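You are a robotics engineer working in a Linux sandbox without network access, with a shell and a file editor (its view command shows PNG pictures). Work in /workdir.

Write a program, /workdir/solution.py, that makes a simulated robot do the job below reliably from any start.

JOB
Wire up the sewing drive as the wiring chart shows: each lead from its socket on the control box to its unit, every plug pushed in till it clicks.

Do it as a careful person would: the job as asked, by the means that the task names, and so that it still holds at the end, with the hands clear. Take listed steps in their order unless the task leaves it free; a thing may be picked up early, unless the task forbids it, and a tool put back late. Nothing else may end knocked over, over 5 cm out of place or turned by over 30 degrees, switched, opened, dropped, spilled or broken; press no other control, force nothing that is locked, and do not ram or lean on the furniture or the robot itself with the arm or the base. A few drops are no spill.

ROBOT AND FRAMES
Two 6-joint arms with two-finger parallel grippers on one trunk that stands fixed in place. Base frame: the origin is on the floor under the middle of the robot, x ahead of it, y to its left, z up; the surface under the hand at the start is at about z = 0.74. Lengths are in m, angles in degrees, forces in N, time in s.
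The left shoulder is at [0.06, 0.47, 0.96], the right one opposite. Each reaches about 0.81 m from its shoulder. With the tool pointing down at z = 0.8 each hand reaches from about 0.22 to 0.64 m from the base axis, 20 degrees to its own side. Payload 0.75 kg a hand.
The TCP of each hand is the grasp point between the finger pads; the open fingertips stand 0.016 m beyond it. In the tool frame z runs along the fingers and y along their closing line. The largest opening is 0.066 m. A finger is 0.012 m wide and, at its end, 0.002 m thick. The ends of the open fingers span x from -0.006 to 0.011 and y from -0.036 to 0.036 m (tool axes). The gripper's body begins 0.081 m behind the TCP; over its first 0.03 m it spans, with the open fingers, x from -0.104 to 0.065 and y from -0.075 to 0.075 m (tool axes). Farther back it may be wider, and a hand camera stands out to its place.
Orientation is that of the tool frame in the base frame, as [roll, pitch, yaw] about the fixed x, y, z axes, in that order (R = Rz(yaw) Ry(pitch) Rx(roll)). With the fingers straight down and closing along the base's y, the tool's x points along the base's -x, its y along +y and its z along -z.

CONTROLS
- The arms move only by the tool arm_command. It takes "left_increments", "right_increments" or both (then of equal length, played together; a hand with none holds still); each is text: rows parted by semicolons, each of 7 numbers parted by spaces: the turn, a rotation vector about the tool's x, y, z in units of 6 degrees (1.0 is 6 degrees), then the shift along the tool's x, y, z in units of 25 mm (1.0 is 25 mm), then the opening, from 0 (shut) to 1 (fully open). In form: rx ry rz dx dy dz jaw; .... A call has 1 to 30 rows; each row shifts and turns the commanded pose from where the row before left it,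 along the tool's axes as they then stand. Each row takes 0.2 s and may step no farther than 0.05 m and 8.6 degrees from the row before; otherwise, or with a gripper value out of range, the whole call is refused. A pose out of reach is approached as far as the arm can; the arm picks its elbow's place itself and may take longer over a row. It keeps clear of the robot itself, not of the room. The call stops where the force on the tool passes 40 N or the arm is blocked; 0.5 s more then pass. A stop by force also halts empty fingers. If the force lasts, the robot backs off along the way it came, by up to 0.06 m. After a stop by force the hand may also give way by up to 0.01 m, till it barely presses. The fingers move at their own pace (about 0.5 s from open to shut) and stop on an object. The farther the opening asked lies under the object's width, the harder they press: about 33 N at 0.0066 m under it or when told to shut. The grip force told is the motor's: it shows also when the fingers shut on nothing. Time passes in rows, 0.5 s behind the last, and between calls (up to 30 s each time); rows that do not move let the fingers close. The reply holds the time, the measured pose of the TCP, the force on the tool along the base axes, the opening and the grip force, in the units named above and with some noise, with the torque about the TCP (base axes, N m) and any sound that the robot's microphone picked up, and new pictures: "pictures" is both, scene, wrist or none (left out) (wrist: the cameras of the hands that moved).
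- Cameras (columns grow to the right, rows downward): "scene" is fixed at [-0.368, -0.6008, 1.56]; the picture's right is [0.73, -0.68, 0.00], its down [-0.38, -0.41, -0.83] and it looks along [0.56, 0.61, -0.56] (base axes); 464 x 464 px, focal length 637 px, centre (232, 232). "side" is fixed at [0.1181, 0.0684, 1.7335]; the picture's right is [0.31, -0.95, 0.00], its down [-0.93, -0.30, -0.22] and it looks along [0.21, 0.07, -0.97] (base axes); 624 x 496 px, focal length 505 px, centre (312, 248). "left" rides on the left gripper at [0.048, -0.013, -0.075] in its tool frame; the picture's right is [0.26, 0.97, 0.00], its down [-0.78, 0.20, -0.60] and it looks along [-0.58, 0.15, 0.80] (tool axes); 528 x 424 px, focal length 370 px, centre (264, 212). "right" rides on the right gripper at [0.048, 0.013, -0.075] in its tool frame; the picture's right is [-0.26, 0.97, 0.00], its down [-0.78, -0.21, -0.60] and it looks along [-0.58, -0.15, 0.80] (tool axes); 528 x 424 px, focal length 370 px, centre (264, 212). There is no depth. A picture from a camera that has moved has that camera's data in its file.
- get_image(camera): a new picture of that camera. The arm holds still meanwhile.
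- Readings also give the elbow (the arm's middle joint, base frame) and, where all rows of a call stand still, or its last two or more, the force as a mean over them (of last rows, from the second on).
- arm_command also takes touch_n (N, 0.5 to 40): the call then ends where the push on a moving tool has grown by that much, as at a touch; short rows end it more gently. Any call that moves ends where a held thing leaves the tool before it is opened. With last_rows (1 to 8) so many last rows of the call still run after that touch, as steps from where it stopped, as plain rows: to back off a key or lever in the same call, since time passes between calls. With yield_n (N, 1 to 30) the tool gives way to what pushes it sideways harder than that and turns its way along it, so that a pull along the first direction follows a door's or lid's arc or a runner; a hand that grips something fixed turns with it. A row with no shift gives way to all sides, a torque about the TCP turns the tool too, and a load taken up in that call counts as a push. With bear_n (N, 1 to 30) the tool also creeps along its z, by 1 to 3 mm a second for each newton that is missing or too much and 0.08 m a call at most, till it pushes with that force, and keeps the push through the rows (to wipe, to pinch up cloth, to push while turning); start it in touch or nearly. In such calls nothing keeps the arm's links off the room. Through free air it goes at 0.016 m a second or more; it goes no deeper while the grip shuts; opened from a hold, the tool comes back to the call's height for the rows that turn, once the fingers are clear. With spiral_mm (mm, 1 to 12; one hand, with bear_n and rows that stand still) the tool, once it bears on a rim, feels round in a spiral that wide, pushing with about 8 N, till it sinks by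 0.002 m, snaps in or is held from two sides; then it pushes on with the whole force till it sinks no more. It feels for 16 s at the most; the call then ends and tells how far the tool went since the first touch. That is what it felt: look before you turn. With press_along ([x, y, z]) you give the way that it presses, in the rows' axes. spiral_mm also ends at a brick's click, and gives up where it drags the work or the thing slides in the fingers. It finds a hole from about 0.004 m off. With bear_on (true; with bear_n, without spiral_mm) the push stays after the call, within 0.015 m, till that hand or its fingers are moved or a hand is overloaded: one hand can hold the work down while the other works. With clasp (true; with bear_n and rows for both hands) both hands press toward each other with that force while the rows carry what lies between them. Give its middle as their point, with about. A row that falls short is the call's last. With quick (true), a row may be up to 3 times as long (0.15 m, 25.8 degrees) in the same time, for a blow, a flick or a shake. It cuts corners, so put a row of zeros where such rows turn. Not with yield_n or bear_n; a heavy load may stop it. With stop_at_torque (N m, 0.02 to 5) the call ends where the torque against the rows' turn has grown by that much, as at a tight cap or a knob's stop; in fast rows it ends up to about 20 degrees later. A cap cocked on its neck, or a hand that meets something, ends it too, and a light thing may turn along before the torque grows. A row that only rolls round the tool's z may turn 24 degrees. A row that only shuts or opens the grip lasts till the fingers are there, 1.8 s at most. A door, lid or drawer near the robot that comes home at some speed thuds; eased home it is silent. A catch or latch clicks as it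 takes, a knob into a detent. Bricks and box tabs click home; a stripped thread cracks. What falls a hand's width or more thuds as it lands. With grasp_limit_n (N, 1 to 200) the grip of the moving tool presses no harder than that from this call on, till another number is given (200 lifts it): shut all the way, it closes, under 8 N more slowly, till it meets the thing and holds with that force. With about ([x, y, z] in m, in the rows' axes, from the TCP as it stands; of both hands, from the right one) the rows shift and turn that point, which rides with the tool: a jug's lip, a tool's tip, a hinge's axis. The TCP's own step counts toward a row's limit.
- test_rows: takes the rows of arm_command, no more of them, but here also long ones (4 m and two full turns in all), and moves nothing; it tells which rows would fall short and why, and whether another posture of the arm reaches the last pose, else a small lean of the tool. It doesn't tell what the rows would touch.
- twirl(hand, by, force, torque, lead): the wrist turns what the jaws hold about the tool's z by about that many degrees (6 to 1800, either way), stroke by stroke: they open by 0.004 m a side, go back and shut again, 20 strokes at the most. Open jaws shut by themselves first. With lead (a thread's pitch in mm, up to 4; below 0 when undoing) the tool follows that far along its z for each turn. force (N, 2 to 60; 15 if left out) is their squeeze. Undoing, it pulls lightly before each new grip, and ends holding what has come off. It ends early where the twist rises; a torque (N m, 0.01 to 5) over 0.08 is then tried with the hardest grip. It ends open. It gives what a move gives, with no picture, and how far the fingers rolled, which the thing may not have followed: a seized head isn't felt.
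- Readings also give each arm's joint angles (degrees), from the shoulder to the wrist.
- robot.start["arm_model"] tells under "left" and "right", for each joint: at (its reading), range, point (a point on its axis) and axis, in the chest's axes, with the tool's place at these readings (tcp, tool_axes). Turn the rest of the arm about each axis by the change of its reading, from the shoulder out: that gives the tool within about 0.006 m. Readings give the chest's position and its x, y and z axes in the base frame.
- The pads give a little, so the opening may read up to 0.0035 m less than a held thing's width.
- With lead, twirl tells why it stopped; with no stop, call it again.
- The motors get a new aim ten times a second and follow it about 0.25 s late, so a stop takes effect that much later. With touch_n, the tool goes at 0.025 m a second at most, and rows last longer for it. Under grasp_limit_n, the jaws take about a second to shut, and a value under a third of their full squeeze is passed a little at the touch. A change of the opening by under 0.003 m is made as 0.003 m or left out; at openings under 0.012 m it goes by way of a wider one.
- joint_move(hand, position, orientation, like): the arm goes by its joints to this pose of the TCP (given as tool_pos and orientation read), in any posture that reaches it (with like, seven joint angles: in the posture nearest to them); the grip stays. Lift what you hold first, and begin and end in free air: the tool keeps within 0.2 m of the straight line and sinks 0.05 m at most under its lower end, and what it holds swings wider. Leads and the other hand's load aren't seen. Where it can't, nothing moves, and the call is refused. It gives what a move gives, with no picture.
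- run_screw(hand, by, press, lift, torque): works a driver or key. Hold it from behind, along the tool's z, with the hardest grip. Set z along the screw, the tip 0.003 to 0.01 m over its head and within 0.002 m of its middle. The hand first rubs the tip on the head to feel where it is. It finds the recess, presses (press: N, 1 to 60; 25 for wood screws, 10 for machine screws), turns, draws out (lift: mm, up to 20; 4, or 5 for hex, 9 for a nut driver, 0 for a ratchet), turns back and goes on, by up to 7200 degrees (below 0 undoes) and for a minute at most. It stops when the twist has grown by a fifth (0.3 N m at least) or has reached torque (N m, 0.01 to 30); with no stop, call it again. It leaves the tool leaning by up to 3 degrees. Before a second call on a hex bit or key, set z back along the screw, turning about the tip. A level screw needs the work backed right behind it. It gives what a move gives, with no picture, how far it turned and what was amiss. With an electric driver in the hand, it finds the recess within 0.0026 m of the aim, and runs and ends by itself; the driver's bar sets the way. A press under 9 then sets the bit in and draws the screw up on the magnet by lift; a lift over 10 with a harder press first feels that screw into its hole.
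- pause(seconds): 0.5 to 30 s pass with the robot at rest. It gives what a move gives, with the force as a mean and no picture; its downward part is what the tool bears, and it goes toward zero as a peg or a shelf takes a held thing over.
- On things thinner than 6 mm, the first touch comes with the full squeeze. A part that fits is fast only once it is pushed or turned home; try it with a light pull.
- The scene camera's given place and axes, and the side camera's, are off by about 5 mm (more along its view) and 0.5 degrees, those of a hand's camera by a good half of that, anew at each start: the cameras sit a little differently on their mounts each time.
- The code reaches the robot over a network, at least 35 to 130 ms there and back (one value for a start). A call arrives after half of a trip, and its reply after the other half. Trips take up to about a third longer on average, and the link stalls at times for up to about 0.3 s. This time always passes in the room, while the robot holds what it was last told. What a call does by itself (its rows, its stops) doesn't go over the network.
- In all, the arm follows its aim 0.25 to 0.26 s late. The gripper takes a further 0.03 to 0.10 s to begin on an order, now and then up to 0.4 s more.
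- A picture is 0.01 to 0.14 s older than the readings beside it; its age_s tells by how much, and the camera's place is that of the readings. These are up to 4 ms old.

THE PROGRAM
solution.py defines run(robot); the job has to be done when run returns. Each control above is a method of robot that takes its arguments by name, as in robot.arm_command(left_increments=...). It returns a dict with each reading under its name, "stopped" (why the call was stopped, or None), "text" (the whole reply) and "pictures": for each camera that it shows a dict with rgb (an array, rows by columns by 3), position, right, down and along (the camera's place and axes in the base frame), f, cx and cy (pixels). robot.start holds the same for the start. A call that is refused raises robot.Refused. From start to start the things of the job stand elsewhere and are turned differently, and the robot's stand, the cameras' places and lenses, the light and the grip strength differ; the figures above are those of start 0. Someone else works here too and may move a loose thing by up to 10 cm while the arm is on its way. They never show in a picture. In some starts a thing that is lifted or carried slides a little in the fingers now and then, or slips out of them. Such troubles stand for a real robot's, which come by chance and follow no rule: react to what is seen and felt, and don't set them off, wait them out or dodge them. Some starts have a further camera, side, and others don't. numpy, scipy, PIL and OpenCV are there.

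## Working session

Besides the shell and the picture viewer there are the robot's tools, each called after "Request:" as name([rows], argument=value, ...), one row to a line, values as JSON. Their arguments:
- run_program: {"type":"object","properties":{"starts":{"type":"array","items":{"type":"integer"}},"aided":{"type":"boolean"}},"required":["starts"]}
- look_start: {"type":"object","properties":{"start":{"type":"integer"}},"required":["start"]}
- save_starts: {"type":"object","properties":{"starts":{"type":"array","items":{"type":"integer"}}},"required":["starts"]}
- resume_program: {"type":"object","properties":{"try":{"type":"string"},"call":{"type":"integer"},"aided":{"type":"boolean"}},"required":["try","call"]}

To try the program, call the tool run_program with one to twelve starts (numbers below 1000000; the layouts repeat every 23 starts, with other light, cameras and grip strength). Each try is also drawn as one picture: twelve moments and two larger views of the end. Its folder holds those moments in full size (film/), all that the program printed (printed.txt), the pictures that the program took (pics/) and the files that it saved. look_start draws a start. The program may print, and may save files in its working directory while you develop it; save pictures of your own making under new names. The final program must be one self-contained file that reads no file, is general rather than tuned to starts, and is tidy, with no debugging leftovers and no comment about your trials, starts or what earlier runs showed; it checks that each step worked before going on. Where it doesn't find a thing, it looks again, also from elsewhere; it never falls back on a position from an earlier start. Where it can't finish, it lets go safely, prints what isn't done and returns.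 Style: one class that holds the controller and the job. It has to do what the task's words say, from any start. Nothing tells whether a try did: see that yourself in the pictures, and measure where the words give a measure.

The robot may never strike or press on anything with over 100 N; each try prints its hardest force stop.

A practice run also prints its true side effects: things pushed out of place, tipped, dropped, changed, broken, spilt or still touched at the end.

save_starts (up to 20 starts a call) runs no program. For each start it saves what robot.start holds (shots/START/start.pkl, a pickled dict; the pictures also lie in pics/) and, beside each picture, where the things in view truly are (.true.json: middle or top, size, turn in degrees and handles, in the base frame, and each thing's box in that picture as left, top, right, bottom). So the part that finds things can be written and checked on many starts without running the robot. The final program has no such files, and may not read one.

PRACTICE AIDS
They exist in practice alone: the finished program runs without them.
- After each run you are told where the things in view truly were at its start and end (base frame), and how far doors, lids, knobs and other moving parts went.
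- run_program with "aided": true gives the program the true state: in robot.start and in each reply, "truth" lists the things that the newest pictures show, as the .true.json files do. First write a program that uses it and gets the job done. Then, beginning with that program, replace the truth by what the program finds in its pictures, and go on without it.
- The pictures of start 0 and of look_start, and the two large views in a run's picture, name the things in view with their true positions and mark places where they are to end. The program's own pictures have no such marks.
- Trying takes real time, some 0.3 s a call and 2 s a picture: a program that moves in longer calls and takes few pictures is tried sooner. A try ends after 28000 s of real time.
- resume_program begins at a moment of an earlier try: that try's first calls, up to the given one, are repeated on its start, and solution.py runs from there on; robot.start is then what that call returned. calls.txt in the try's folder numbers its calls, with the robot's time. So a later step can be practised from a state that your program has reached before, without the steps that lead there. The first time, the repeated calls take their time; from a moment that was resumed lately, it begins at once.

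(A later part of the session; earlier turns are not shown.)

```bash
cd /workdir/dev; sed -n 520,1060p sew.py
```

```text
        """The part of a picture that the camera's own fingers leave open."""
        mask = np.ones(view.rgb.shape[:2], np.uint8)
        for corners in np.concatenate([finger_corners(view.width, back) for back in (0.0, 0.075)], axis=1):
            fill_hull(mask, self.project(view, view.tcp + corners @ view.tool.T), 0)
        return cv2.erode(mask, np.ones((2 * margin + 1,) * 2, np.uint8))

    # ---- Calibration ----

    def finger_outline(self, view):
        """Pixels along the outline of the open fingertips, and the outward normals there."""
        tips, roots = finger_corners(view.width, 0.0), finger_corners(view.width, 0.022)
        pixels, normals = [], []
        for tip, root in zip(tips, roots):
            tip, root = (self.project(view, view.tcp + corners @ view.tool.T) for corners in (tip, root))
            for start, end in ((tip[3], root[3]), (tip[1], root[1]), (tip[0], tip[1])):
                normal = unit((end - start)[::-1] * [-1, 1])
                pixels.append(np.linspace(start, end, 12)[2:-2])
                normals += [normal * np.sign(normal @ (start - np.vstack([tip, root]).mean(axis=0)))] * 8
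        return np.vstack(pixels), np.array(normals)

    def calibrate_mount(self, hand):
        """Find where the camera sits on its hand from how the fingertips show in its pictures."""
        arm = self.arms[hand]
        views = [view for view in self.survey_views if view.hand == hand]
        dark = 255 - np.mean([view.rgb.mean(axis=2) for view in views], axis=0).astype(np.float32)

        def misfit(shift):
            arm.error[9:] = shift
            self.place_camera(views[0])
            return self.finger_misfit(views[0])

        for reach in (30, 20, 10, 5, 3):
            self.place_camera(views[0])
            pixels, normals = self.finger_outline(views[0])
            arm.finger_edges = find_edges(dark, pixels, normals, reach)[0], normals
            misfit(least_squares(misfit, arm.error[9:].copy(), x_scale=0.001, loss="soft_l1", f_scale=reach / 10).x)
        for view in views:
            self.place_camera(view)
            view.free = self.free_pixels(view)

    def calibrate_white(self, hand):
        """Take the colour of the table in front of the drive for the camera's white."""
        spots = np.r_[self.row[:2], TABLE] + options(np.arange(-0.15, -0.02, 0.005), np.arange(-0.25, 0.25, 0.005), [0]).T
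        colours = [sample(view.rgb, pixels)[sample(view.free, pixels) > 0] for view in self.survey_views if view.hand == hand
                   for pixels in [self.project(view, spots[None])]]
        self.arms[hand].white = np.median(np.vstack(colours), axis=0).astype(np.float32)

    def finger_misfit(self, view):
        edges, normals = self.arms[view.hand].finger_edges
        return ((self.finger_outline(view)[0] - edges) * normals).sum(axis=1)

    def add_survey_view(self, view):
        """Keep a view for the calibration, with its features matched to those of the earlier ones."""
        grey = cv2.cvtColor(view.rgb, cv2.COLOR_RGB2GRAY)
        finder = cv2.SIFT_create(1200, contrastThreshold=0.015, enable_precise_upscale=True)
        keys, marks = finder.detectAndCompute(grey, self.free_pixels(view, 16))
        if len(keys) < 10:
            return
        view.keys, view.marks = np.array([key.pt for key in keys]) + 0.5, unit(np.sqrt(marks))
        for other in self.survey_views:
            likeness = view.marks @ other.marks.T
            gaps = 1 - np.sort(likeness, axis=1)[:, -2:]
            best = likeness.argmax(axis=1)
            good = (gaps[:, 1] < 0.55 * gaps[:, 0]) & (likeness.argmax(axis=0)[best] == np.arange(len(best)))
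            if good.sum() >= 8:
                self.matches.append((view, other, view.keys[good], other.keys[best[good]]))
        self.survey_views.append(view)

    def match_misfit(self, match):
        """By how many pixels each matched pair of rays misses meeting."""
        one, other, pixels, other_pixels = match
        ray, other_ray, base = self.rays(one, pixels), self.rays(other, other_pixels), other.eye - one.eye
        lever = np.sqrt((np.cross(base, ray)**2 + np.cross(base, other_ray)**2).sum(axis=1))
        return np.cross(ray, other_ray) @ base / (lever + 1e-6) * self.arms[one.hand].f

    def calibrate(self, scales):
        """Fit both arms' joint offsets and camera mounts, and the row's place, so that all survey views agree."""
        first_views = [next(view for view in self.survey_views if view.hand == hand) for hand in SIDE]
        row = self.row

        def misfit(errors):
            for arm, error in zip(self.arms.values(), errors[:24].reshape(2, 12)):
                arm.error = error * ERROR_SIZE
            self.place_row(row + errors[24:] * [0.05, 0.05, 10.0])
            for view in self.survey_views:
                self.place_camera(view)
            features = [self.match_misfit(match) for match in self.matches]
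            sockets = [self.project(view, socket.place) - pixel for view, socket, pixel in self.sightings]
            return np.concatenate(features + sockets * 12 + [self.finger_misfit(view) for view in first_views])

        errors = np.concatenate([arm.error / ERROR_SIZE for arm in self.arms.values()] + [np.zeros(3)])
        each = np.eye(len(errors))
        for scale in np.repeat(scales, 2):
            miss = misfit(errors)
            slopes = np.array([misfit(errors + step) - miss for step in 1e-3 * each]) / 1e-3
            change = np.zeros(len(errors))
            for _ in range(8):
                weighted = slopes / (scale**2 + (miss + change @ slopes)**2) / 4
                change = -np.linalg.solve(weighted @ slopes.T + each, weighted @ miss + errors)
            errors = errors + change
        miss = np.abs(misfit(errors))
        return (miss < 1.0).sum() > max(400, 0.25 * len(miss))

    # ---- Choosing poses ----

    def vantage(self, hand, target, distance, yaw, lean, roll):
        """The reachable posture most like the wished one from which the camera sees a point between the fingers."""
        changes = options(range(-60, 61, 10), range(-24, 25, 8), range(-30, 31, 10), (0, 0.04, 0.08, 0.14)).T
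        axes = attitude(*(changes[:, :3] + [yaw, lean, roll]).T)
        eye, eye_axes = self.mount(hand)
        tcp = target - axes @ eye - (axes @ eye_axes[:, 2]) * (distance + changes[:, 3:])
        joints = self.inverse(hand, tcp, axes)
        cost = np.linalg.norm(changes / [20, 12, 20, 0.05], axis=1)
        cost[(self.joint_room(joints) < 6) | (tcp[:, 2] < TABLE + 0.05) | (tcp[:, 0] < 0.2)] = np.inf
        best = np.argsort(cost)[:200]
        if self.sightings:
            cost[best] += np.where(self.clearance(tcp[best], axes[best], gripper_points(JAW_SPAN)) < 0.015, np.inf, 0)
        best = best[cost[best].argmin()]
        return joints[best] if np.isfinite(cost[best]) else None

    def reach_cost(self, hand, tcp, axes):
        """Nothing for poses well inside an arm's range, more near its end and infinite beyond."""
        room = self.joint_room(self.inverse(hand, tcp, axes))
        return np.where(room > 1, np.maximum(1 - room / 14, 0)**2, np.inf)

    # ---- Finding the drive ----

    def find_row(self):
        """Roughly where the middle of the row of units is, from the blue foot lift."""
        for y, yaw in ((-0.16, 5), (-0.22, -15), (-0.10, 25), (-0.30, 20)):
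            self.travel("right", self.inverse("right", np.array([0.30, y, 0.97]), attitude(yaw, -5)))
            view = self.look("right")
            red, green, blue = np.moveaxis(cv2.blur(view.rgb, (3, 3)).astype(float), -1, 0)
            mask = (blue > 1.9 * red + 5) & (blue > 1.35 * green) & (green > red)
            _, _, boxes, centres = cv2.connectedComponentsWithStats(mask.astype(np.uint8))
            places = self.on_level(view, centres[1:], TABLE + 0.045)
            sizes = boxes[1:, 4] * (np.abs(places[:, 0] - 0.53) < 0.14)
            if len(sizes) and sizes.max() > 1200:
                return places[sizes.argmax()] + [-0.015, 0.162, 0.0]
        return None

    def survey(self, middle):
        """Look at the row from many sides with both hands."""
        # Place along the row towards the hand's own side, distance, yaw, lean and roll of each view.
        stations = ((0.25, 0.17, -25, 15, 5), (0.24, 0.18, 5, 18, -10), (0.22, 0.19, 35, 15, -20), (0.16, 0.17, 20, 22, -5),
                    (0.17, 0.17, -20, 18, -5), (0.10, 0.34, -35, 0, 15), (0.0, 0.36, -10, 10, -5), (0.02, 0.20, -30, 20, 10),
                    (-0.02, 0.20, 0, 25, -25), (0.04, 0.20, 35, 15, -15))
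        for hand, side in SIDE.items():
            for along, distance, yaw, lean, roll in stations:
                joints = self.vantage(hand, middle + [0, side * along, 0], distance, side * yaw, lean, side * roll)
                if joints is not None and self.travel(hand, joints):
                    self.add_survey_view(self.look(hand))
            if self.travel(hand, self.inverse(hand, np.array([0.38, 0.15 * side, 0.88]), attitude(0, 20))):
                self.measure_play(hand)
            self.park(hand)
            self.calibrate_mount(hand)
        return self.calibrate((15.0, 5.0, 2.0, 0.8))

    def socket_likeness(self, view, housing, middle, yaw, size, pitch):
        """How much each spot of an upright face looks like a socket in a view; NaN where it is hidden."""
        pattern = socket_pattern(housing, pitch, np.linalg.norm(middle - view.eye) / self.arms[view.hand].f)
        half = len(pattern) // 2
        size = np.add(size, 2 * half * pitch)
        face, free = (self.face_on(view, image, middle, yaw, size, pitch) for image in (view.grey, view.free))
        if free.any():
            face[free == 0] = np.median(face[free > 0])
        seen = cv2.blur(free.astype(np.float32), pattern.shape)[half:-half, half:-half] > 0.8
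        return np.where(seen, cv2.matchTemplate(face, pattern, cv2.TM_CCOEFF_NORMED), np.nan)

    def place_row(self, row):
        """Put the sockets where they are for this place (x, y) and heading of the row."""
        self.row = row
        for socket in self.sockets.values():
            socket.place = np.r_[row[:2], SOCKET_Z] + socket.along * heading_vector(row[2] + 90)

    def find_sockets(self, middle):
        """Find the row by the views' joint vote for its eight sockets, and calibrate on them."""
        depths, half = middle[0] + np.arange(-0.06, 0.061, 0.002), 400
        votes = {}
        for housing in {socket.housing for socket in self.sockets.values()}:
            planes = []
            for x in depths:
                maps = np.array([self.socket_likeness(view, housing, np.array([x, middle[1], SOCKET_Z]), 0,
                                                      (0.002 * half + 1e-6, 0.02), 0.001) for view in self.survey_views])
                planes.append((np.nansum(np.maximum(maps, 0)**2, axis=0) / (np.isfinite(maps).sum(axis=0) + 1)).max(axis=0))
            votes[housing] = maximum_filter(np.array(planes), 3)
        yaws = np.arange(-12.0, 12.1, 0.25)
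        score = np.array([sum(np.roll(votes[socket.housing], np.round(socket.along * heading_vector(yaw + 90)[:2] * [-500, 1000]).astype(int), (0, 1))
                              for socket in self.sockets.values()) for yaw in yaws])
        if score.max() < 3.0:
            return False
        yaw, depth, column = np.unravel_index(score.argmax(), score.shape)
        self.place_row(np.array([depths[depth], middle[1] - 0.001 * (column - half), yaws[yaw]]))
        for reach, scales in ((0.008, (8.0, 3.0, 1.0)), (0.003, (0.8, 0.4))):
            self.sightings = [(view, socket, pixel) for view in self.survey_views for socket in self.sockets.values()
                              if (pixel := self.sight_socket(view, socket, reach)) is not None]
            if len(self.sightings) < 20 or not self.calibrate(scales):
                return False
        return True

    def sight_socket(self, view, socket, reach):
        """The pixel at which a view shows a socket, if it shows it near where it is believed to be."""
        pitch, yaw = 0.00025, self.row[2]
        if unit(socket.place - view.eye) @ heading_vector(yaw) < 0.45:
            return None
        likeness = np.nan_to_num(self.socket_likeness(view, socket.housing, socket.place, yaw, (2 * reach,) * 2, pitch))
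        if likeness.max() < 0.55 or likeness[len(likeness) // 2, len(likeness) // 2] == 0:
            return None
        right, down = (peak_of(likeness) - len(likeness) // 2) * pitch
        return self.project(view, socket.place + right * heading_vector(yaw - 90) - down * UP)

    # ---- Finding the plugs ----

    def look_at_leads(self, hand):
        """A view with how strongly each pixel shows each lead's colour or another's, and how bright it is."""
        view = self.look(hand)
        self.add_tints(view)
        return view

    def add_tints(self, view):
        rgb = view.rgb / self.arms[view.hand].white
        chroma = rgb @ np.exp(2j * np.pi / 3 * np.arange(3))
        view.bright, view.tints, view.shares = rgb.max(axis=2), {}, {}
        for colour, (hue, saturation) in HUES.items():
            own = chroma * np.exp(-1j * np.radians(hue))
            view.tints[colour] = (np.maximum(own.real - 2 * np.abs(own.imag), 0) / saturation).astype(np.float32)
            view.shares[colour] = np.clip(1.5 * view.tints[colour] / (view.bright + 0.05) - 0.15, 0, 1)
        view.foreign = {colour: np.any([view.shares[other] > 0.4 for other in HUES if other != colour], axis=0).astype(np.uint8)
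                        for colour in HUES}

    def seated_plug(self, colour, socket):
        inward = heading_vector(self.row[2])
        return SimpleNamespace(colour=colour, centre=socket.place - (PIN_TIP - PIN_LENGTH) * inward, axis=inward)

    def loose_plugs(self, view):
        """The plugs that a view shows on the table."""
        cells = MAP_CORNER + np.dstack([*np.indices(MAP_SHAPE), np.zeros(MAP_SHAPE)]) * 0.001
        pixels = self.project(view, cells)
        depth, along, _ = np.moveaxis(self.in_row(cells), -1, 0)
        seen = (sample(view.free, pixels) > 0) & (depth < 0.03) & (along < 0.39)
        dark = np.clip((0.62 - sample(view.bright, pixels)) / 0.25, 0, 1) * seen
        plugs = []
        for colour in WIRING:
            share = view.shares[colour].copy()
            for socket in self.sockets_of(colour):
                if socket.wired:
                    fill_hull(share, self.project(view, plug_points(self.seated_plug(colour, socket), BODY)), 0)
            # Where another lead's cord lies across a plug, the plug's colour is carried on under it.
            share, hidden = sample(share, pixels) * seen, sample(widened(view.foreign[colour], 2), pixels)
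            share = np.maximum(share, hidden * cv2.morphologyEx(share, cv2.MORPH_CLOSE, np.ones((11, 11))))
            plugs += self.match_plugs(colour, share, dark)
        for plug in plugs:
            plug.view = view
< truncated lines 255-300 >
...s:
            points, normals = self.outline(view, plug, shape, count)
            pixels = self.project(view, points)
            edges, strength = find_edges(inside, pixels, normals, reach)
            open_sight = sample(free, pixels[None])[0] > 0
            found.append([values[open_sight] for values in (points, normals, edges, strength > 0.06)])
            fill_hull(free, pixels + normals, 0)
        return [np.concatenate(values) for values in zip(*found)]

    def fit_plug(self, plug, views, normal, level, slack):
        """Fit a plug, known to lie about in a given plane, to its outlines in the views; false if it doesn't match them."""
        for reach in (0.005, 0.003, 0.002, 0.001, 0.001):
            found = [self.plug_edges(view, plug, reach) for view in views]
            sizes = [np.linalg.norm(plug.centre - view.eye) / self.arms[view.hand].f for view in views]

            def misses(change):
                moved = turn(change[3:])
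                return [((self.project(view, plug.centre + change[:3] + (points - plug.centre) @ moved.T) - edges) * normals).sum(axis=1)
                        for view, (points, normals, edges, _) in zip(views, found)]

            def misfit(change):
                plane = ((plug.centre + change[:3]) @ normal - level) / slack, turn(change[3:]) @ plug.axis @ normal * 0.025 / slack
                pixels = [(scale / 2 * np.sign(miss) * np.sqrt(np.log1p((miss / scale)**2)))[clear] for miss, (*_, clear), size
                          in zip(misses(change), found, sizes) for scale in [max(0.7, 0.3 * reach / size)]]
                return np.concatenate([*pixels, plane, change / [0.005, 0.005, 0.005, 0.2, 0.2, 0.2]])

            change = least_squares(misfit, np.zeros(6), x_scale=[0.001] * 3 + [0.04] * 3, max_nfev=8).x
            plug.match = min(((np.abs(miss) < max(1.0, 0.0006 / size)) & clear).sum() / max(len(miss), 45)
                             for miss, (*_, clear), size in zip(misses(change), found, sizes))
            plug.centre, plug.axis = plug.centre + change[:3], turn(change[3:]) @ plug.axis
        return plug.match > 0.5

    def scan_table(self):
        """Look over the table with both hands, and from more places if a plug is missing or two leads cross."""
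        # Where each view is aimed (x from the faces, y towards the hand's own side), and its yaw and lean.
        rounds = (((-0.05, 0.27, 0, -8), (-0.05, 0.07, 0, -8)),
                  ((-0.20, 0.02, -25, -25), (-0.18, 0.22, 0, -25)),
                  ((-0.06, 0.16, 25, -20), (-0.08, 0.36, -15, -20)),
                  self.dice.uniform((-0.2, 0.0, -40, -25), (0.0, 0.33, 40, 20), (3, 4)))
        self.views, seen = [], []
        for count, stations in enumerate(rounds):
            for hand, side in SIDE.items():
                for x, y, yaw, lean in stations:
                    target = np.array([x + self.row[0], side * y + 0.6 * self.row[1], TABLE])
                    joints = self.vantage(hand, target, 0.40, side * yaw, lean, 0)
                    if joints is not None and self.travel(hand, joints):
                        self.views.append(self.look_at_leads(hand))
                        seen += self.loose_plugs(self.views[-1])
                self.park(hand)
            self.sort_out(seen)
            missing = len(self.plugs) < sum(not socket.wired for socket in self.sockets.values())
            if not missing and (count or not any(self.pinned_by.values())):
                break
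        for plug in self.plugs:
            self.map_round(plug)

    def sort_out(self, seen):
        """Keep the best sighting of each loose plug, and work out how the leads run and which pins which down."""
        self.plugs = []
        for plug in sorted(seen, key=lambda plug: -plug.score - plug.match):
            gaps = [np.linalg.norm(other.centre - plug.centre) for other in self.plugs_of(plug.colour)]
            if len(gaps) < len(self.open_sockets(plug.colour)) and min(gaps, default=1.0) > 0.014:
                self.plugs.append(plug)
                self.trace_cord(plug)
        self.courses = {colour: self.course_of(colour) for colour in WIRING if self.plugs_of(colour)}
        self.pinned_by = {colour: [] for colour in WIRING}
        for one, other in combinations(self.courses, 2):
            counts = crossings(self.courses[one], self.courses[other])
            # An even number of crossings only means that two bends overlap, and those slide apart.
            if counts.sum() % 2:
                places = (self.courses[one][:-1] + self.courses[one][1:])[counts > 0] / 2
                upper, lower = min((one, other), (other, one), key=lambda pair: self.cover(*pair, places))
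                self.pinned_by[lower].append(upper)

    def trace_cord(self, plug):
        """Follow a plug's cord as far as it lies on the table."""
        cord, yaw, unseen = [cord_end(plug)], heading_of(-plug.axis), 0
        bends = np.arange(-24, 25, 4)
        while len(cord) < CORD_LENGTH / 0.008 and unseen < 5:
            ahead = cord[-1] + np.array([0.008, 0.014, 0.02])[:, None, None] * heading_vector(yaw + bends)
            ahead[..., 2] = max(cord[-1][2] - 0.001, CORD_Z)
            score = self.mean_share(ahead, [plug.colour]).mean(axis=0) - 0.1 * (bends / 24)**2
            unseen = unseen + 1 if score.max() < 0.4 else 0
            yaw += bends[score.argmax()]
            cord.append(ahead[0, score.argmax()])
        plug.cord = np.array(cord[:len(cord) - unseen])

    def course_of(self, colour):
        """The line along which a lead that isn't wired yet runs from pin to pin, as far as it is known."""
        halves = [np.vstack([plug.centre + PIN_TIP * plug.axis, plug.cord]) for plug in self.plugs_of(colour)]
        halves += [socket.place - np.outer([0.0, 0.09], heading_vector(self.row[2]))
                   for socket in self.sockets_of(colour) if socket.wired]
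        if len(halves) == 1:
            return halves[0]
        whole = int(CORD_LENGTH / 0.008) + 5
        one, other = (half[:max(whole // 2, whole - len(rest))] for half, rest in zip(halves, halves[::-1]))
        return np.vstack([one, other[::-1]])

    def cover(self, colour, other, places):
        """How clearly another lead's colour hides this lead near the places where they cross."""
        lines = [np.vstack([plug.centre + BODY[-1][0] * plug.axis, plug.cord]) for plug in self.plugs_of(colour)]
        points = np.concatenate([np.linspace(line[:-1], line[1:], 12) for line in lines], axis=1)
        near = cKDTree(places).query(points)[0] < 0.035
        hidden = [[-1.0]]
        for view in self.views:
            pixels = self.project(view, points)
            seen = near & (sample(view.free, pixels) > 0)
            if seen.sum() > 24:
                hidden.append([(sample(view.shares[other], pixels) - sample(view.shares[colour], pixels))[seen].max()])
        return np.mean(hidden)

    def clutter(self, plug, middle, extent, cell, votes):
        """Points round a place that at least so many views, and none against them, show as cords or other plugs."""
        x, y = (np.arange(-half, half, cell) for half in extent)
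        points = np.stack(np.meshgrid(TABLE + np.arange(0.002, 0.06, 0.004), middle[0] + x, middle[1] + y, indexing="ij"), axis=-1)
        points = points[..., [1, 2, 0]].reshape(-1, len(y), 3)
        own_shape = plug_points(plug, ((-0.05, 0.009), (-0.025, 0.005), (0.02, 0.0095), (-0.015, 0.0095)))
        solid, count = self.in_row(points)[..., 0] < 0, np.zeros(points.shape[:2], int)
        for view in self.views:
            foreign = view.foreign[plug.colour]
            tinted = widened(foreign | (view.shares[plug.colour] > 0.4), 1)
            telling = view.free.copy()
            fill_hull(telling, self.project(view, own_shape), 0)
            pixels = self.project(view, points)
            seen = sample(telling | (view.free & foreign), pixels) > 0
            solid &= ~seen | (sample(tinted, pixels) > 0)
            count += seen
        return points[solid & (count >= votes)]

    def mean_share(self, points, colours):
        """How strongly the views that see these points (an array of rows of them) show any of these colours there."""
        total, count = 0.0, 0.3
        for view in self.views:
            pixels = self.project(view, points)
            seen = sample(view.free, pixels)
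            total, count = total + seen * sum(sample(view.shares[colour], pixels) for colour in colours), count + seen
        return total / count

    def map_round(self, plug):
        """Note what lies round a plug, but for its own cord."""
        self.trace_cord(plug)
        points = self.clutter(plug, plug.centre - 0.03 * plug.axis, (0.11, 0.11), 0.0025, 2)
        gaps = cKDTree(plug.cord[:22, :2]).query(points[:, :2])[0]
        plug.clutter = points[(gaps > 0.008) | (points[:, 2] > TABLE + 0.012)]

    def plugs_of(self, colour):
        return [plug for plug in self.plugs if plug.colour == colour]

    def sockets_of(self, colour):
        return [self.sockets[name] for name in WIRING[colour]]

    def open_sockets(self, colour):
        return [socket for socket in self.sockets_of(colour) if not socket.wired]

    # ---- Planning ----

    @staticmethod
    def hand_for(socket):
        """The nearer hand, which can push harder."""
        return "left" if socket.place[1] > 0 else "right"

    def tightness(self, tcp, axes, width, wish):
        """Nothing for poses that keep the wished gap to the drive, more for tighter ones and infinite where they would touch."""
        gap = self.clearance(tcp, axes, gripper_points(width))
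        return np.where(gap > 0.0025, (np.maximum(wish - gap, 0) / 0.003)**2, np.inf)

    def insertion_pose(self, hand, held, socket):
        """The best tool axes for pushing a held plug into a socket, and their cost."""
        roll = np.arange(-36.0, 37.0, 3.0)
        axes = holding(held.axis, self.row[2], roll)
        tcp = self.seated_plug(None, socket).centre - axes @ held.centre
        cost = sum(self.reach_cost(hand, tcp - back * heading_vector(self.row[2]), axes) for back in (0.0, 0.04))
        cost += 0.5 * (roll / 30)**2 + self.tightness(tcp, axes, RELEASE_WIDTH, 0.006)
        return axes[cost.argmin()], cost.min()

    def arch_gap(self, colour, points):
        """How far points lie outside the arch that a lead makes once it is wired; below zero inside it."""
        one, other = (socket.along for socket in self.sockets_of(colour))
        depth, along, _ = np.moveaxis(self.in_row(points), -1, 0)
        deepest = ARCH_SIZE - abs(one - other) / 2
        radius = np.hypot((2 * along - one - other) / (one - other), np.minimum(depth + ARCH_FOOT, 0) / deepest)
        return ARCH_SIZE / 2 * (radius - 1)

    def caught(self, colour, centre, axis, margin=0.0):
        """How deep a plug that lies so is under or inside a lead's arch."""
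        return np.maximum(margin - np.minimum(*(self.arch_gap(colour, centre + along * axis) for along in (0.017, -0.04))), 0)

    def setbacks(self, colour):
        return sum(socket.setbacks for socket in self.sockets_of(colour))

    def wired_leads(self):
        return [colour for colour in WIRING if not self.open_sockets(colour)]

    def hindrance(self, plug, shift, socket=None):
        """What speaks against lifting a plug once it is shifted so: cords over it, and arches that it can't leave."""
        ahead = unit(plug.axis * [1, 1, 0])
        along, across, above = ((plug.clutter - plug.centre - shift) @ np.array([ahead, np.cross(UP, ahead), UP]).T).T
        cover = ((along > -0.04) & (along < 0.028) & (np.abs(across) < 0.014) & (above > 0.003)).sum() / 40
        depth = sum(self.caught(colour, plug.centre + shift, plug.axis, -0.012) for colour in self.wired_leads()
                    if plug.centre[2] < TABLE + 0.02 and (not socket or self.arch_gap(colour, socket.place) > 0))
        tip = plug.centre + shift + PIN_TIP * plug.axis
        astray = shift.any() and (self.in_row(tip)[0] > -0.004 or not self.on_bench(plug.centre + shift))
        return min(cover, 2.5) + min(depth / 0.003, 4) + depth / 0.02 + 99 * astray

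    def on_bench(self, points):
        """Whether a plug may be left at these places."""
        depth, along, _ = np.moveaxis(self.in_row(points), -1, 0)
        return (depth > -0.27) & (np.abs(along) < 0.305) & (points[..., 0] > 0.24)

    def grip_poses(self, hand, plug, goal, heading, socket):
        """The few best poses that get a point of a lead between the fingertips, as arrays, with their costs."""
        if socket:
            leans = (18, 21, 24, 27, 30)
            flip, lean, roll, width = options([0], leans, range(-16, 17, 4), (0.021, 0.028))
            holds = (SimpleNamespace(centre=np.array([0.004, 0, 0.011]), axis=attitude(0, angle)[0]) for angle in leans)
            cost = np.interp(lean, leans, [min(self.insertion_pose(hand, held, socket)[1], 99) for held in holds])
            cost += 0.2 * ((lean - 22) / 8)**2
            lean = lean + np.degrees(np.arcsin(plug.axis[2]))
        else:
            flip, lean, roll, width = options((0, 180), range(-20, 41, 10), range(-24, 25, 8), (0.021, 0.028))
            cost = flip / 200 + 0.2 * ((lean - 10) / 20)**2
        axes = attitude(heading + flip, lean, roll)
        # What is gripped goes as deep between the fingertips as the table lets it.
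        rear, front, _, outer = finger_faces(width, 0.0)
        drop = np.abs(axes[:, 2, 0]) * (rear - front) / 2 + np.abs(axes[:, 2, 1]) * outer
        depth = np.minimum((goal[2] - TABLE - drop) / -axes[:, 2, 2] - 0.0005, 0.007)
        point = [(rear + front) / 2, 0.0, TIP_Z] - depth[:, None] * UP
        tcp = goal - turned(axes, point)
        cost += sum(self.reach_cost(hand, tcp - back * axes[..., 2], axes) for back in (0.0, HOVER))
        cost += (np.maximum(0.005 - depth, 0) / (0.002 if socket else 0.004))**2 + np.where(depth < 0.001, np.inf, 0)
        cost += 0.2 * (roll / 16)**2 + 0.15 * (width < 0.025) + 0.2 * self.setbacks(plug.colour) * self.dice.random(len(cost))
        cost += intrusion(plug.clutter[np.linalg.norm(plug.clutter - goal, axis=1) < 0.07], tcp, axes, width)
        for count, poses in ((40, ((0, 0.028),)), (6, ((0, GRIP_WIDTH), (0, 0.028), (0.025, 0.032), (HOVER, 0.032)))):
            best = np.argsort(cost)[:count]
            tcp, axes, point, width, cost = (values[best] for values in (tcp, axes, point, width, cost))
            cost += np.max([self.tightness(tcp - back * axes[..., 2], axes, opening, 0.008) for back, opening in poses], axis=0) / 2
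        return tcp, axes, point, width, cost

    def grasp_at(self, hand, plug, goal, heading, draws, socket=None):
        """The best way to grip a lead at a point and make one of the draws along the table, each given with its cost."""
        tcp, axes, point, width, base = self.grip_poses(hand, plug, goal, heading, socket)
        costs = []
        for draw, outcome in draws:
```

```bash
cd /workdir/dev; sed -n 772,822p sew.py; echo ......; sed -n 1056,1330p sew.py
```

```text
            plug.view = view
        return [plug for plug in plugs if self.fit_plug(plug, [view], UP, PLUG_Z, 0.001)]

    @staticmethod
    def match_plugs(colour, share, dark):
        """Spots of a top view with a coloured body of a plug's size and a dark relief behind it."""
        thick = np.argwhere(cv2.blur(share, (11, 11))[::2, ::2] > 0.62) * 2
        if not len(thick):
            return []
        yaws = np.arange(0.0, 360.0, 10.0)
        spots = MAP_CORNER + np.c_[thick, np.zeros(len(thick))][:900] * 0.001

        def mean_over(image, along, across):
            along, across = options(along, across)[..., None, None] * 0.001
            points = spots[:, None, None] + along * heading_vector(yaws) + across * heading_vector(yaws + 90)
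            return sample(image, map_pixels(points).reshape(len(spots), -1, 2)).reshape(points.shape[:3]).mean(axis=1)

        score = (mean_over(share, range(-10, 16, 6), (-5, 0, 5)) - 0.6 * mean_over(share, range(-10, 16, 6), (-11, 11))
                 - 0.4 * mean_over(share, (-19, 22), (-5, 0, 5)) + 0.5 * mean_over(dark * (1 - share), (-23, -20, -17), (-1.5, 1.5)))
        plugs = []
        while score.max() > 0.85:
            spot, yaw = np.unravel_index(score.argmax(), score.shape)
            plugs.append(SimpleNamespace(colour=colour, centre=spots[spot], axis=heading_vector(yaws[yaw]), score=score.max()))
            score[np.linalg.norm(spots - spots[spot], axis=1) < 0.014] = 0
        return plugs

    def outline(self, view, plug, shape, count):
        """Points of a part of a plug that lie evenly along its outline in a view, and the outward normals there."""
        corners = plug_points(plug, shape)
        pixels = self.project(view, corners)
        ring = cv2.convexHull(pixels.astype(np.float32), returnPoints=False)[:, 0]
        ring = np.r_[ring, ring[0]]
        sides = np.diff(pixels[ring], axis=0)
        run = np.r_[0, np.cumsum(np.linalg.norm(sides, axis=1))]
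        share, side = np.modf(np.interp(np.linspace(0, run[-1], count, endpoint=False), run, np.arange(len(run))))
        side = side.astype(int)
        points = corners[ring[side]] + share[:, None] * np.diff(corners[ring], axis=0)[side]
        return points, unit(sides[side, ::-1] * [1, -1])

    def plug_edges(self, view, plug, reach):
        """The plug's outline points in open sight, their normals, the edges found near them and which are clear."""
        reach = max(2, round(reach * self.arms[view.hand].f / np.linalg.norm(plug.centre - view.eye)))
        parts = [(BODY, view.tints[plug.colour], 70), (RELIEF, -view.bright, 30)]
        if (view.eye - plug.centre) @ plug.axis < RELIEF[1][0]:
            parts.reverse()
        free, found = view.free & ~widened(view.foreign[plug.colour], 1), []
        for shape, inside, count in parts:
            points, normals = self.outline(view, plug, shape, count)
            pixels = self.project(view, points)
            edges, strength = find_edges(inside, pixels, normals, reach)
            open_sight = sample(free, pixels[None])[0] > 0
......
    def grasp_at(self, hand, plug, goal, heading, draws, socket=None):
        """The best way to grip a lead at a point and make one of the draws along the table, each given with its cost."""
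        tcp, axes, point, width, base = self.grip_poses(hand, plug, goal, heading, socket)
        costs = []
        for draw, outcome in draws:
            cost = base + outcome + 6 * np.linalg.norm(draw)
            if draw.any() and cost.min() < 25:
                shares = np.linspace(0, 1, int(np.linalg.norm(draw) / 0.012) + 2)[1:]
                cost += sum(0.3 * intrusion(plug.clutter, tcp + share * draw, axes, np.full(len(tcp), GRIP_WIDTH)) for share in shares)
                cost += np.maximum(*(self.tightness(tcp + share * draw, axes, GRIP_WIDTH, 0.005) for share in (0.5, 1.0)))
                cost += np.maximum(self.reach_cost(hand, tcp + draw, axes) - 0.5, 0)
                # Fingers inside an arch must not pull it taut.
                cost += sum(99 * (self.arch_gap(colour, goal) < 0.004 and self.arch_gap(colour, goal + draw) > max(-0.02, self.arch_gap(colour, goal)))
                            for colour in self.wired_leads())
            costs.append(cost)
        draw, best = np.unravel_index(np.argmin(costs), np.shape(costs))
        return SimpleNamespace(hand=hand, tcp=tcp[best], axes=axes[best], point=point[best], width=width[best], draw=draws[draw][0],
                               cost=np.min(costs), by_body=np.linalg.norm(goal - plug.centre) < -BODY[0][0], socket=socket)

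    def body_grasp(self, hand, plug, socket=None):
        """The best way to take a plug by its body and draw it from under cords, for a socket or else just to move it."""
        ahead, away = unit(plug.axis * [1, 1, 0]), -heading_vector(self.row[2])
        draws = [length * ahead for length in (0.0, -0.02, -0.04, 0.02, 0.04)] + [0.03 * away, 0.06 * away, 0.04 * (away - ahead)]
        draws = [(draw, self.hindrance(plug, draw, socket)) for draw in draws]
        return cheapest(self.grasp_at(hand, plug, plug.centre + along * plug.axis, heading_of(plug.axis),
                                      [(draw, cost + 0.3 * (along / (0.006 if socket else 0.012))**2) for draw, cost in draws], socket)
                        for along in ((-0.006, -0.003, 0.0, 0.003) if socket else (-0.008, -0.002, 0.004, 0.011)))

    def cord_grasp(self, hand, plug):
        """The best way to take a plug's relief or cord and pull the plug out backwards."""
        places = np.vstack([plug.centre - 0.013 * plug.axis, plug.centre - 0.019 * plug.axis, plug.cord[:16]])
        grasps = []
        for before, goal in zip(places[::2], places[1::2]):
            heading, draws = heading_of(before - goal), []
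            for length, bend in options((0.05, 0.08, 0.11), (0, 40, -40, 75, -75)).T:
                draw = -length * heading_vector(heading + bend)
                line = (goal + draw - plug.centre) * [1, 1, 0]
                pull = np.linalg.norm(line) - np.linalg.norm(goal - plug.centre)
                cost = 1.5 + (bend / 60)**2 + (max(0.05 - pull, 0) / 0.015)**2 + 99 * (abs(self.in_row(goal + draw)[1]) > 0.31)
                draws.append((draw, cost + self.hindrance(plug, pull * unit(line))))
            grasps.append(self.grasp_at(hand, plug, goal, heading, draws))
        return cheapest(grasps)

    def best_grasp(self, hands, plug, socket):
        """The best way for one of these hands to take a plug: for its socket if that can be done well, else to move it."""
        if plug.due and self.hand_for(socket) in hands and socket.misses < 2:
            grasp = self.body_grasp(self.hand_for(socket), plug, socket)
            if grasp.cost < 3.0 + min(socket.moves, 4):
                return grasp
        grasps = [self.body_grasp(hand, plug) for hand in hands]
        if cheapest(grasps).cost > 2.0:
            grasps += [self.cord_grasp(hand, plug) for hand in hands]
        grasp = min(grasps, key=lambda grasp: grasp.cost - 0.7 * (grasp.hand == self.hand_for(socket)))
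        return grasp if grasp.cost < 25 else None

    def mate_of(self, plug):
        """The lead's other plug, if its place is known."""
        mates = [self.seated_plug(plug.colour, socket) for socket in self.sockets_of(plug.colour) if socket.wired]
        return next((mate for mate in mates + self.plugs_of(plug.colour) if mate is not plug), None)

    def foreign_cords(self, colour):
        """Places (x, y) on the table over which the other leads run."""
        places = [[9.0, 9.0, 0.0]]
        for plug in self.plugs:
            if plug.colour != colour:
                places += [*plug.cord, *(plug.centre + np.arange(-0.02, 0.03, 0.01)[:, None] * plug.axis)]
        spots = options(self.row[0] - np.arange(0.0, 0.3, 0.003), self.row[1] + np.arange(-0.31, 0.31, 0.003), [CORD_Z]).T
        others = self.mean_share(spots.reshape(100, -1, 3), set(WIRING) - {colour}).ravel()
        return np.vstack([places, spots[others > 0.4]])[:, :2]

    def cord_cost(self, plug, socket, spots, ahead):
        """What speaks against the way that a plug's cord would run from each of these spots."""
        mate = self.mate_of(plug)
        if mate is None:
            return 0.0
        laid = SimpleNamespace(centre=spots, axis=ahead)
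        span, courses = cord_end(laid) - cord_end(mate), course_between(laid, mate)
        give = 0.025 if len(self.open_sockets(plug.colour)) == 1 else 0.1
        cost = (np.maximum(np.linalg.norm(span, axis=1) - 0.73 * CORD_LENGTH, 0) / give)**2
        # The plug stays on its own side of its mate, and points away from it rather than at it.
        side = np.sign(2 * socket.along - sum(other.along for other in self.sockets_of(plug.colour)))
        cost += (np.maximum(0.09 - side * span[:, 1], 0) / 0.05)**2 - 0.3 * (unit(span) * ahead).sum(axis=1)
        # The cord stays on the bench, and neither pins another lead down nor covers its plugs.
        cost += (np.maximum(np.abs(self.in_row(courses)[..., 1]).max(axis=1) - 0.33, 0) / 0.03)**2
        for colour in set(self.courses) - {plug.colour}:
            if not (plug.aside.any() and plug.colour in self.pinned_by[colour]):
                cost += (1 if plug.due else 4) * (crossings(courses, self.courses[colour]).sum(axis=1) % 2)
            gaps = cKDTree([other.centre for other in self.plugs_of(colour)]).query(courses)[0].min(axis=1)
            cost += (np.maximum(0.04 - gaps, 0) / 0.025)**2
        return cost

    def best_spot(self, hand, held, plug, socket):
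        """Where to lay the held plug: clear of cords and arches and, if it is due, handy for its socket."""
        x, y, yaw, roll = options(self.row[0] - np.arange(0.09, 0.27, 0.015), self.row[1] + np.arange(-0.28, 0.29, 0.02),
                                  (0, 20, -20, 40, -40, 65, -65, 100, -100, 140, -140, 180), (-16, 0, 16))
        # A plug that hangs askew in the fingers is put down askew.
        lean = np.clip(np.arcsin(held.axis[2]), -0.4, 0.6)
        axes = holding(np.cos(lean) * unit(held.axis * [1, 1, 0]) + np.sin(lean) * UP, yaw, roll)
        spots, ahead = np.c_[x, y, np.full(len(x), PLUG_Z)], heading_vector(yaw)
        tcp = spots - axes @ held.centre
        outline = np.vstack([finger_corners(RELEASE_WIDTH, 0.0).reshape(-1, 3), plug_points(held, RELIEF + BODY + ((PIN_TIP, 0.0025),))])
        tcp[:, 2] = TABLE + 0.0007 - (axes[:, 2] @ outline.T).min(axis=1)
        cost = self.reach_cost(hand, tcp, axes) + self.reach_cost(hand, tcp + HOVER * UP, axes) + 0.3 * (roll / 16)**2
        cost += np.where(self.on_bench(spots), 0, np.inf) + (np.maximum(0.285 - x, 0) / 0.02)**2
        cost += 0.3 * (yaw / 50)**2 + 0.1 * (self.setbacks(plug.colour) + socket.moves) * self.dice.random(len(x))
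        gaps = cKDTree(self.foreign_cords(plug.colour)).query((spots + 0.005 * ahead)[:, :2])[0]
        cost += (np.maximum(0.035 - gaps, 0) / 0.022)**2
        for colour in set(WIRING) - {plug.colour}:
            depth = self.caught(colour, spots, ahead, 0.022)
            cost += (depth / 0.01)**2 if colour in (self.lead_in_work, *self.wired_leads()) else np.minimum(depth / 0.03, 0.7)
        if plug.due:
            taker = self.hand_for(socket)
            cost += sum(np.minimum(self.reach_cost(taker, spots + [0, -SIDE[taker] * rolled, 0.012], attitude(yaw, 22)), 1.5)
                        for rolled in (0.0, 0.025, 0.05))
            cost += np.linalg.norm(spots - plug.centre, axis=1) + 2 * np.linalg.norm(spots - socket.place, axis=1)
        else:
            cost += np.linalg.norm((spots - plug.centre - plug.aside) * [5, 14, 0], axis=1) - 0.5 * ahead @ plug.axis
        best = np.argsort(cost)[:3000]
        cost[best] += self.cord_cost(plug, socket, spots[best], ahead[best])
        best = best[np.argsort(cost[best])[:300]]
        best = best[np.argmin(cost[best] + self.tightness(tcp[best], axes[best], RELEASE_WIDTH, 0.008))]
        return tcp[best], axes[best]

    def pairs_of(self, colour):
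        """A lead's loose plugs from right to left, each with the socket on its side, so that the cord won't cross itself."""
        plugs = sorted(self.plugs_of(colour), key=lambda plug: cord_end(plug)[1])
        sockets = sorted(self.open_sockets(colour), key=lambda socket: socket.along)
        if len(plugs) == 1:
            sockets.sort(key=lambda socket: np.linalg.norm(socket.place - plugs[0].centre))
        return list(zip(plugs, sockets))

    def in_the_way(self, colour):
        """The other leads' loose plugs, each with its socket, that this lead's arch would catch."""
        return [(plug, socket) for other in WIRING if other != colour for plug, socket in self.pairs_of(other)
                if self.caught(colour, plug.centre, plug.axis) > 0]

    def choose_lead(self):
        """The lead to wire next, so that as little as may be has to be moved out of the way."""
        blockers = {colour: self.in_the_way(colour) for colour in self.courses}

        def trouble(order):
            cleared, freed = set(), set()
            for place, colour in enumerate(order):
                left = [(plug, socket) for plug, socket in blockers[colour] if plug.colour in order[place:]]
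                cleared |= {socket.name for _, socket in left}
                freed |= {(lower, upper) for lower in [colour] + [plug.colour for plug, _ in left]
                          for upper in self.pinned_by[lower] if upper in order[place:]}
            first, to_wire = order[0], len(self.open_sockets(order[0]))
            ready = not blockers[first] and not self.pinned_by[first]
            unseen = to_wire - len(self.plugs_of(first))
            return (len(cleared) + 1.5 * len(freed) + 0.1 * len(blockers[first]) + 2 * self.setbacks(first) + 5 * unseen
                    - 0.6 * (first == self.lead_in_work) - ready * (2 * (first == self.lead_in_work) + 5 * (to_wire == 1)))

        return min(permutations(self.courses), key=trouble)[0]

    @staticmethod
    def step(plug, socket, due, aside=0.0):
        """A plug with its socket, noted as due to go in now, or else as to be laid down best so far to the left."""
        plug.due, plug.aside = due, np.array([0.0, aside, 0.0])
        return plug, socket

    def freeing_step(self, lower):
        """The step that gets the uppermost of the leads that pin this one down off the lead below it."""
        upper = self.pinned_by[lower][0]
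        for _ in WIRING:
            if self.pinned_by[upper]:
                lower, upper = upper, self.pinned_by[upper][0]
        if upper == self.lead_in_work:
            self.lead_in_work = lower
        pairs = self.pairs_of(upper)
        if len(pairs) == 1:
            return self.step(*pairs[0], False)
        side = np.sign(self.courses[upper][:, 1].mean() - self.courses[lower][:, 1].mean())
        inner, (plug, socket) = pairs if side > 0 else pairs[::-1]
        # The inner plug has to go between the lower lead and its mate, which may first have to make room.
        room = side * plug.centre[1] - (side * self.courses[lower][:, 1]).max()
        if room > 0.10:
            return self.step(*inner, False)
        if side * (socket.place[1] - plug.centre[1]) > 0.02:
            return self.step(plug, socket, True)
        if side * self.in_row(plug.centre)[1] > 0.26:
            return self.step(*inner, False)
        return self.step(plug, socket, False, side * (0.14 - room))

    def wiring_step(self, colour):
        """The lead's plug to go in next: the one that is easier to take and needn't pass its mate."""
        pairs, costs = self.pairs_of(colour), []
        if len(pairs) == 1:
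            return self.step(*pairs[0], True)
        for (plug, socket), (mate, _), side in zip(pairs, pairs[::-1], (-1, 1)):
            room = side * (socket.place[1] - mate.centre[1])
            costs.append(min(self.body_grasp(self.hand_for(socket), plug, socket).cost, 3.0) + (max(0.17 - room, 0) / 0.04)**2
                         + socket.setbacks**2)
        return self.step(*pairs[np.argmin(costs)], True)

    def next_step(self):
        """The plug to take next, and its socket.

        An arch is never closed over another lead's plug, and a lead that is pinned down is never carried,
        as either would link two leads for good.
        """
        self.lead_in_work = colour = self.choose_lead()
        blockers = self.in_the_way(colour)
        if self.clearings[colour] >= 8 or not blockers and not self.pinned_by[colour]:
            return self.wiring_step(colour)
        self.clearings[colour] += 1
        free = [(plug, socket) for plug, socket in blockers if not self.pinned_by[plug.colour]]
        pinning = [lower for lower, uppers in self.pinned_by.items() if set(uppers) & {plug.colour for plug, _ in free}]
        if pinning:
            return self.freeing_step(pinning[0])
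        if free:
            return self.step(*min(free, key=lambda pair: pair[1].setbacks - self.caught(colour, pair[0].centre, pair[0].axis)), False)
        return self.freeing_step(colour if self.pinned_by[colour] else blockers[0][0].colour)

    # ---- Handling a plug ----

    def close_views(self, hand, target, yaw):
        """Views of a point from close above, from several sides."""
        for swing, lean, roll in ((0, -25, 15), (0, 0, -15), (30, -25, -25), (-30, -5, 25)):
            joints = self.vantage(hand, target, 0.21, yaw + swing, lean, roll)
            if joints is not None and self.travel(hand, joints):
                yield self.look_at_leads(hand)

    def find_again(self, view, plug, within):
        """Renew a plug's place from a view; false if the view doesn't show it nearby."""
        alike = [seen for seen in self.loose_plugs(view) if seen.colour == plug.colour]
        seen = min(alike, key=lambda seen: np.linalg.norm(seen.centre - plug.centre), default=None)
        if seen is None or np.linalg.norm(seen.centre - plug.centre) > within:
            return False
        plug.centre, plug.axis = seen.centre, seen.axis
        return True

    def find_aloft(self, view, plug):
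        """Renew the place of a plug that hangs above the table, along the line of sight on which it was found."""
        sight = plug.view.eye - plug.centre
        centres = plug.centre + np.arange(0.0, 0.07, 0.002)[:, None] * sight / sight[2]
        pixels = self.project(view, centres[:, None] + np.linspace(-0.009, 0.012, 4)[:, None] * plug.axis)
        score = np.convolve(sample(view.shares[plug.colour] * view.free, pixels).mean(axis=1), np.ones(5) / 5, "same")
        guesses = [SimpleNamespace(colour=plug.colour, centre=centres[score.argmax()], axis=way * plug.axis) for way in (1, -1)]
        for guess in guesses * 2:
            self.fit_plug(guess, [plug.view, view], UP, guess.centre[2], 0.02)
        seen = max(guesses, key=lambda guess: guess.match)
        if seen.match < 0.55 or seen.centre[2] < PLUG_Z - 0.002:
            return False
        plug.centre, plug.axis = seen.centre, seen.axis
        return True

    def inspect(self, hand, plug, yaw):
        """Look closely at a plug, and from a second side if anything lies near it; false if it is gone."""
        found = False
        for count, view in enumerate(self.close_views(hand, plug.centre, yaw)):
            self.views.append(view)
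            found = found or self.find_again(view, plug, 0.006) or self.find_aloft(view, plug) or self.find_again(view, plug, 0.02)
            self.map_round(plug)
            if found and (count or not (np.linalg.norm((plug.clutter - plug.centre)[:, :2], axis=1) < 0.035).any()):
                break
        return found

    def grip(self, plug, grasp):
        """Come down along the fingers over a plug, have a last look at it, and shut them on it."""
        hand, arm, axes = grasp.hand, self.arms[grasp.hand], grasp.axes
        self.set_jaw(hand, grasp.width + 0.004)
        if not (self.travel(hand, self.inverse(hand, grasp.tcp - HOVER * axes[:, 2], axes)) and self.move(hand, grasp.tcp - 0.026 * axes[:, 2], axes)):
            return False
        view, seen, normal = self.look_at_leads(hand), SimpleNamespace(**vars(plug)), unit(UP - plug.axis[2] * plug.axis)
        if self.fit_plug(seen, [view], normal, plug.centre @ normal, 0.001) or self.find_again(view, seen, 0.015):
            swing = turn(UP * np.radians((heading_of(seen.axis) - heading_of(plug.axis) + 90) % 180 - 90))
        elif not grasp.by_body:
            seen, swing = plug, np.eye(3)
        else:
            return False
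        goal, axes = seen.centre + swing @ (grasp.tcp + axes @ grasp.point - plug.centre), swing @ axes
        plug.centre, plug.axis, arm.jaw = seen.centre, seen.axis, grasp.width / JAW_SPAN
        if not self.move(hand, goal - 0.019 * axes[:, 2] - axes @ grasp.point, axes):
            return False
```

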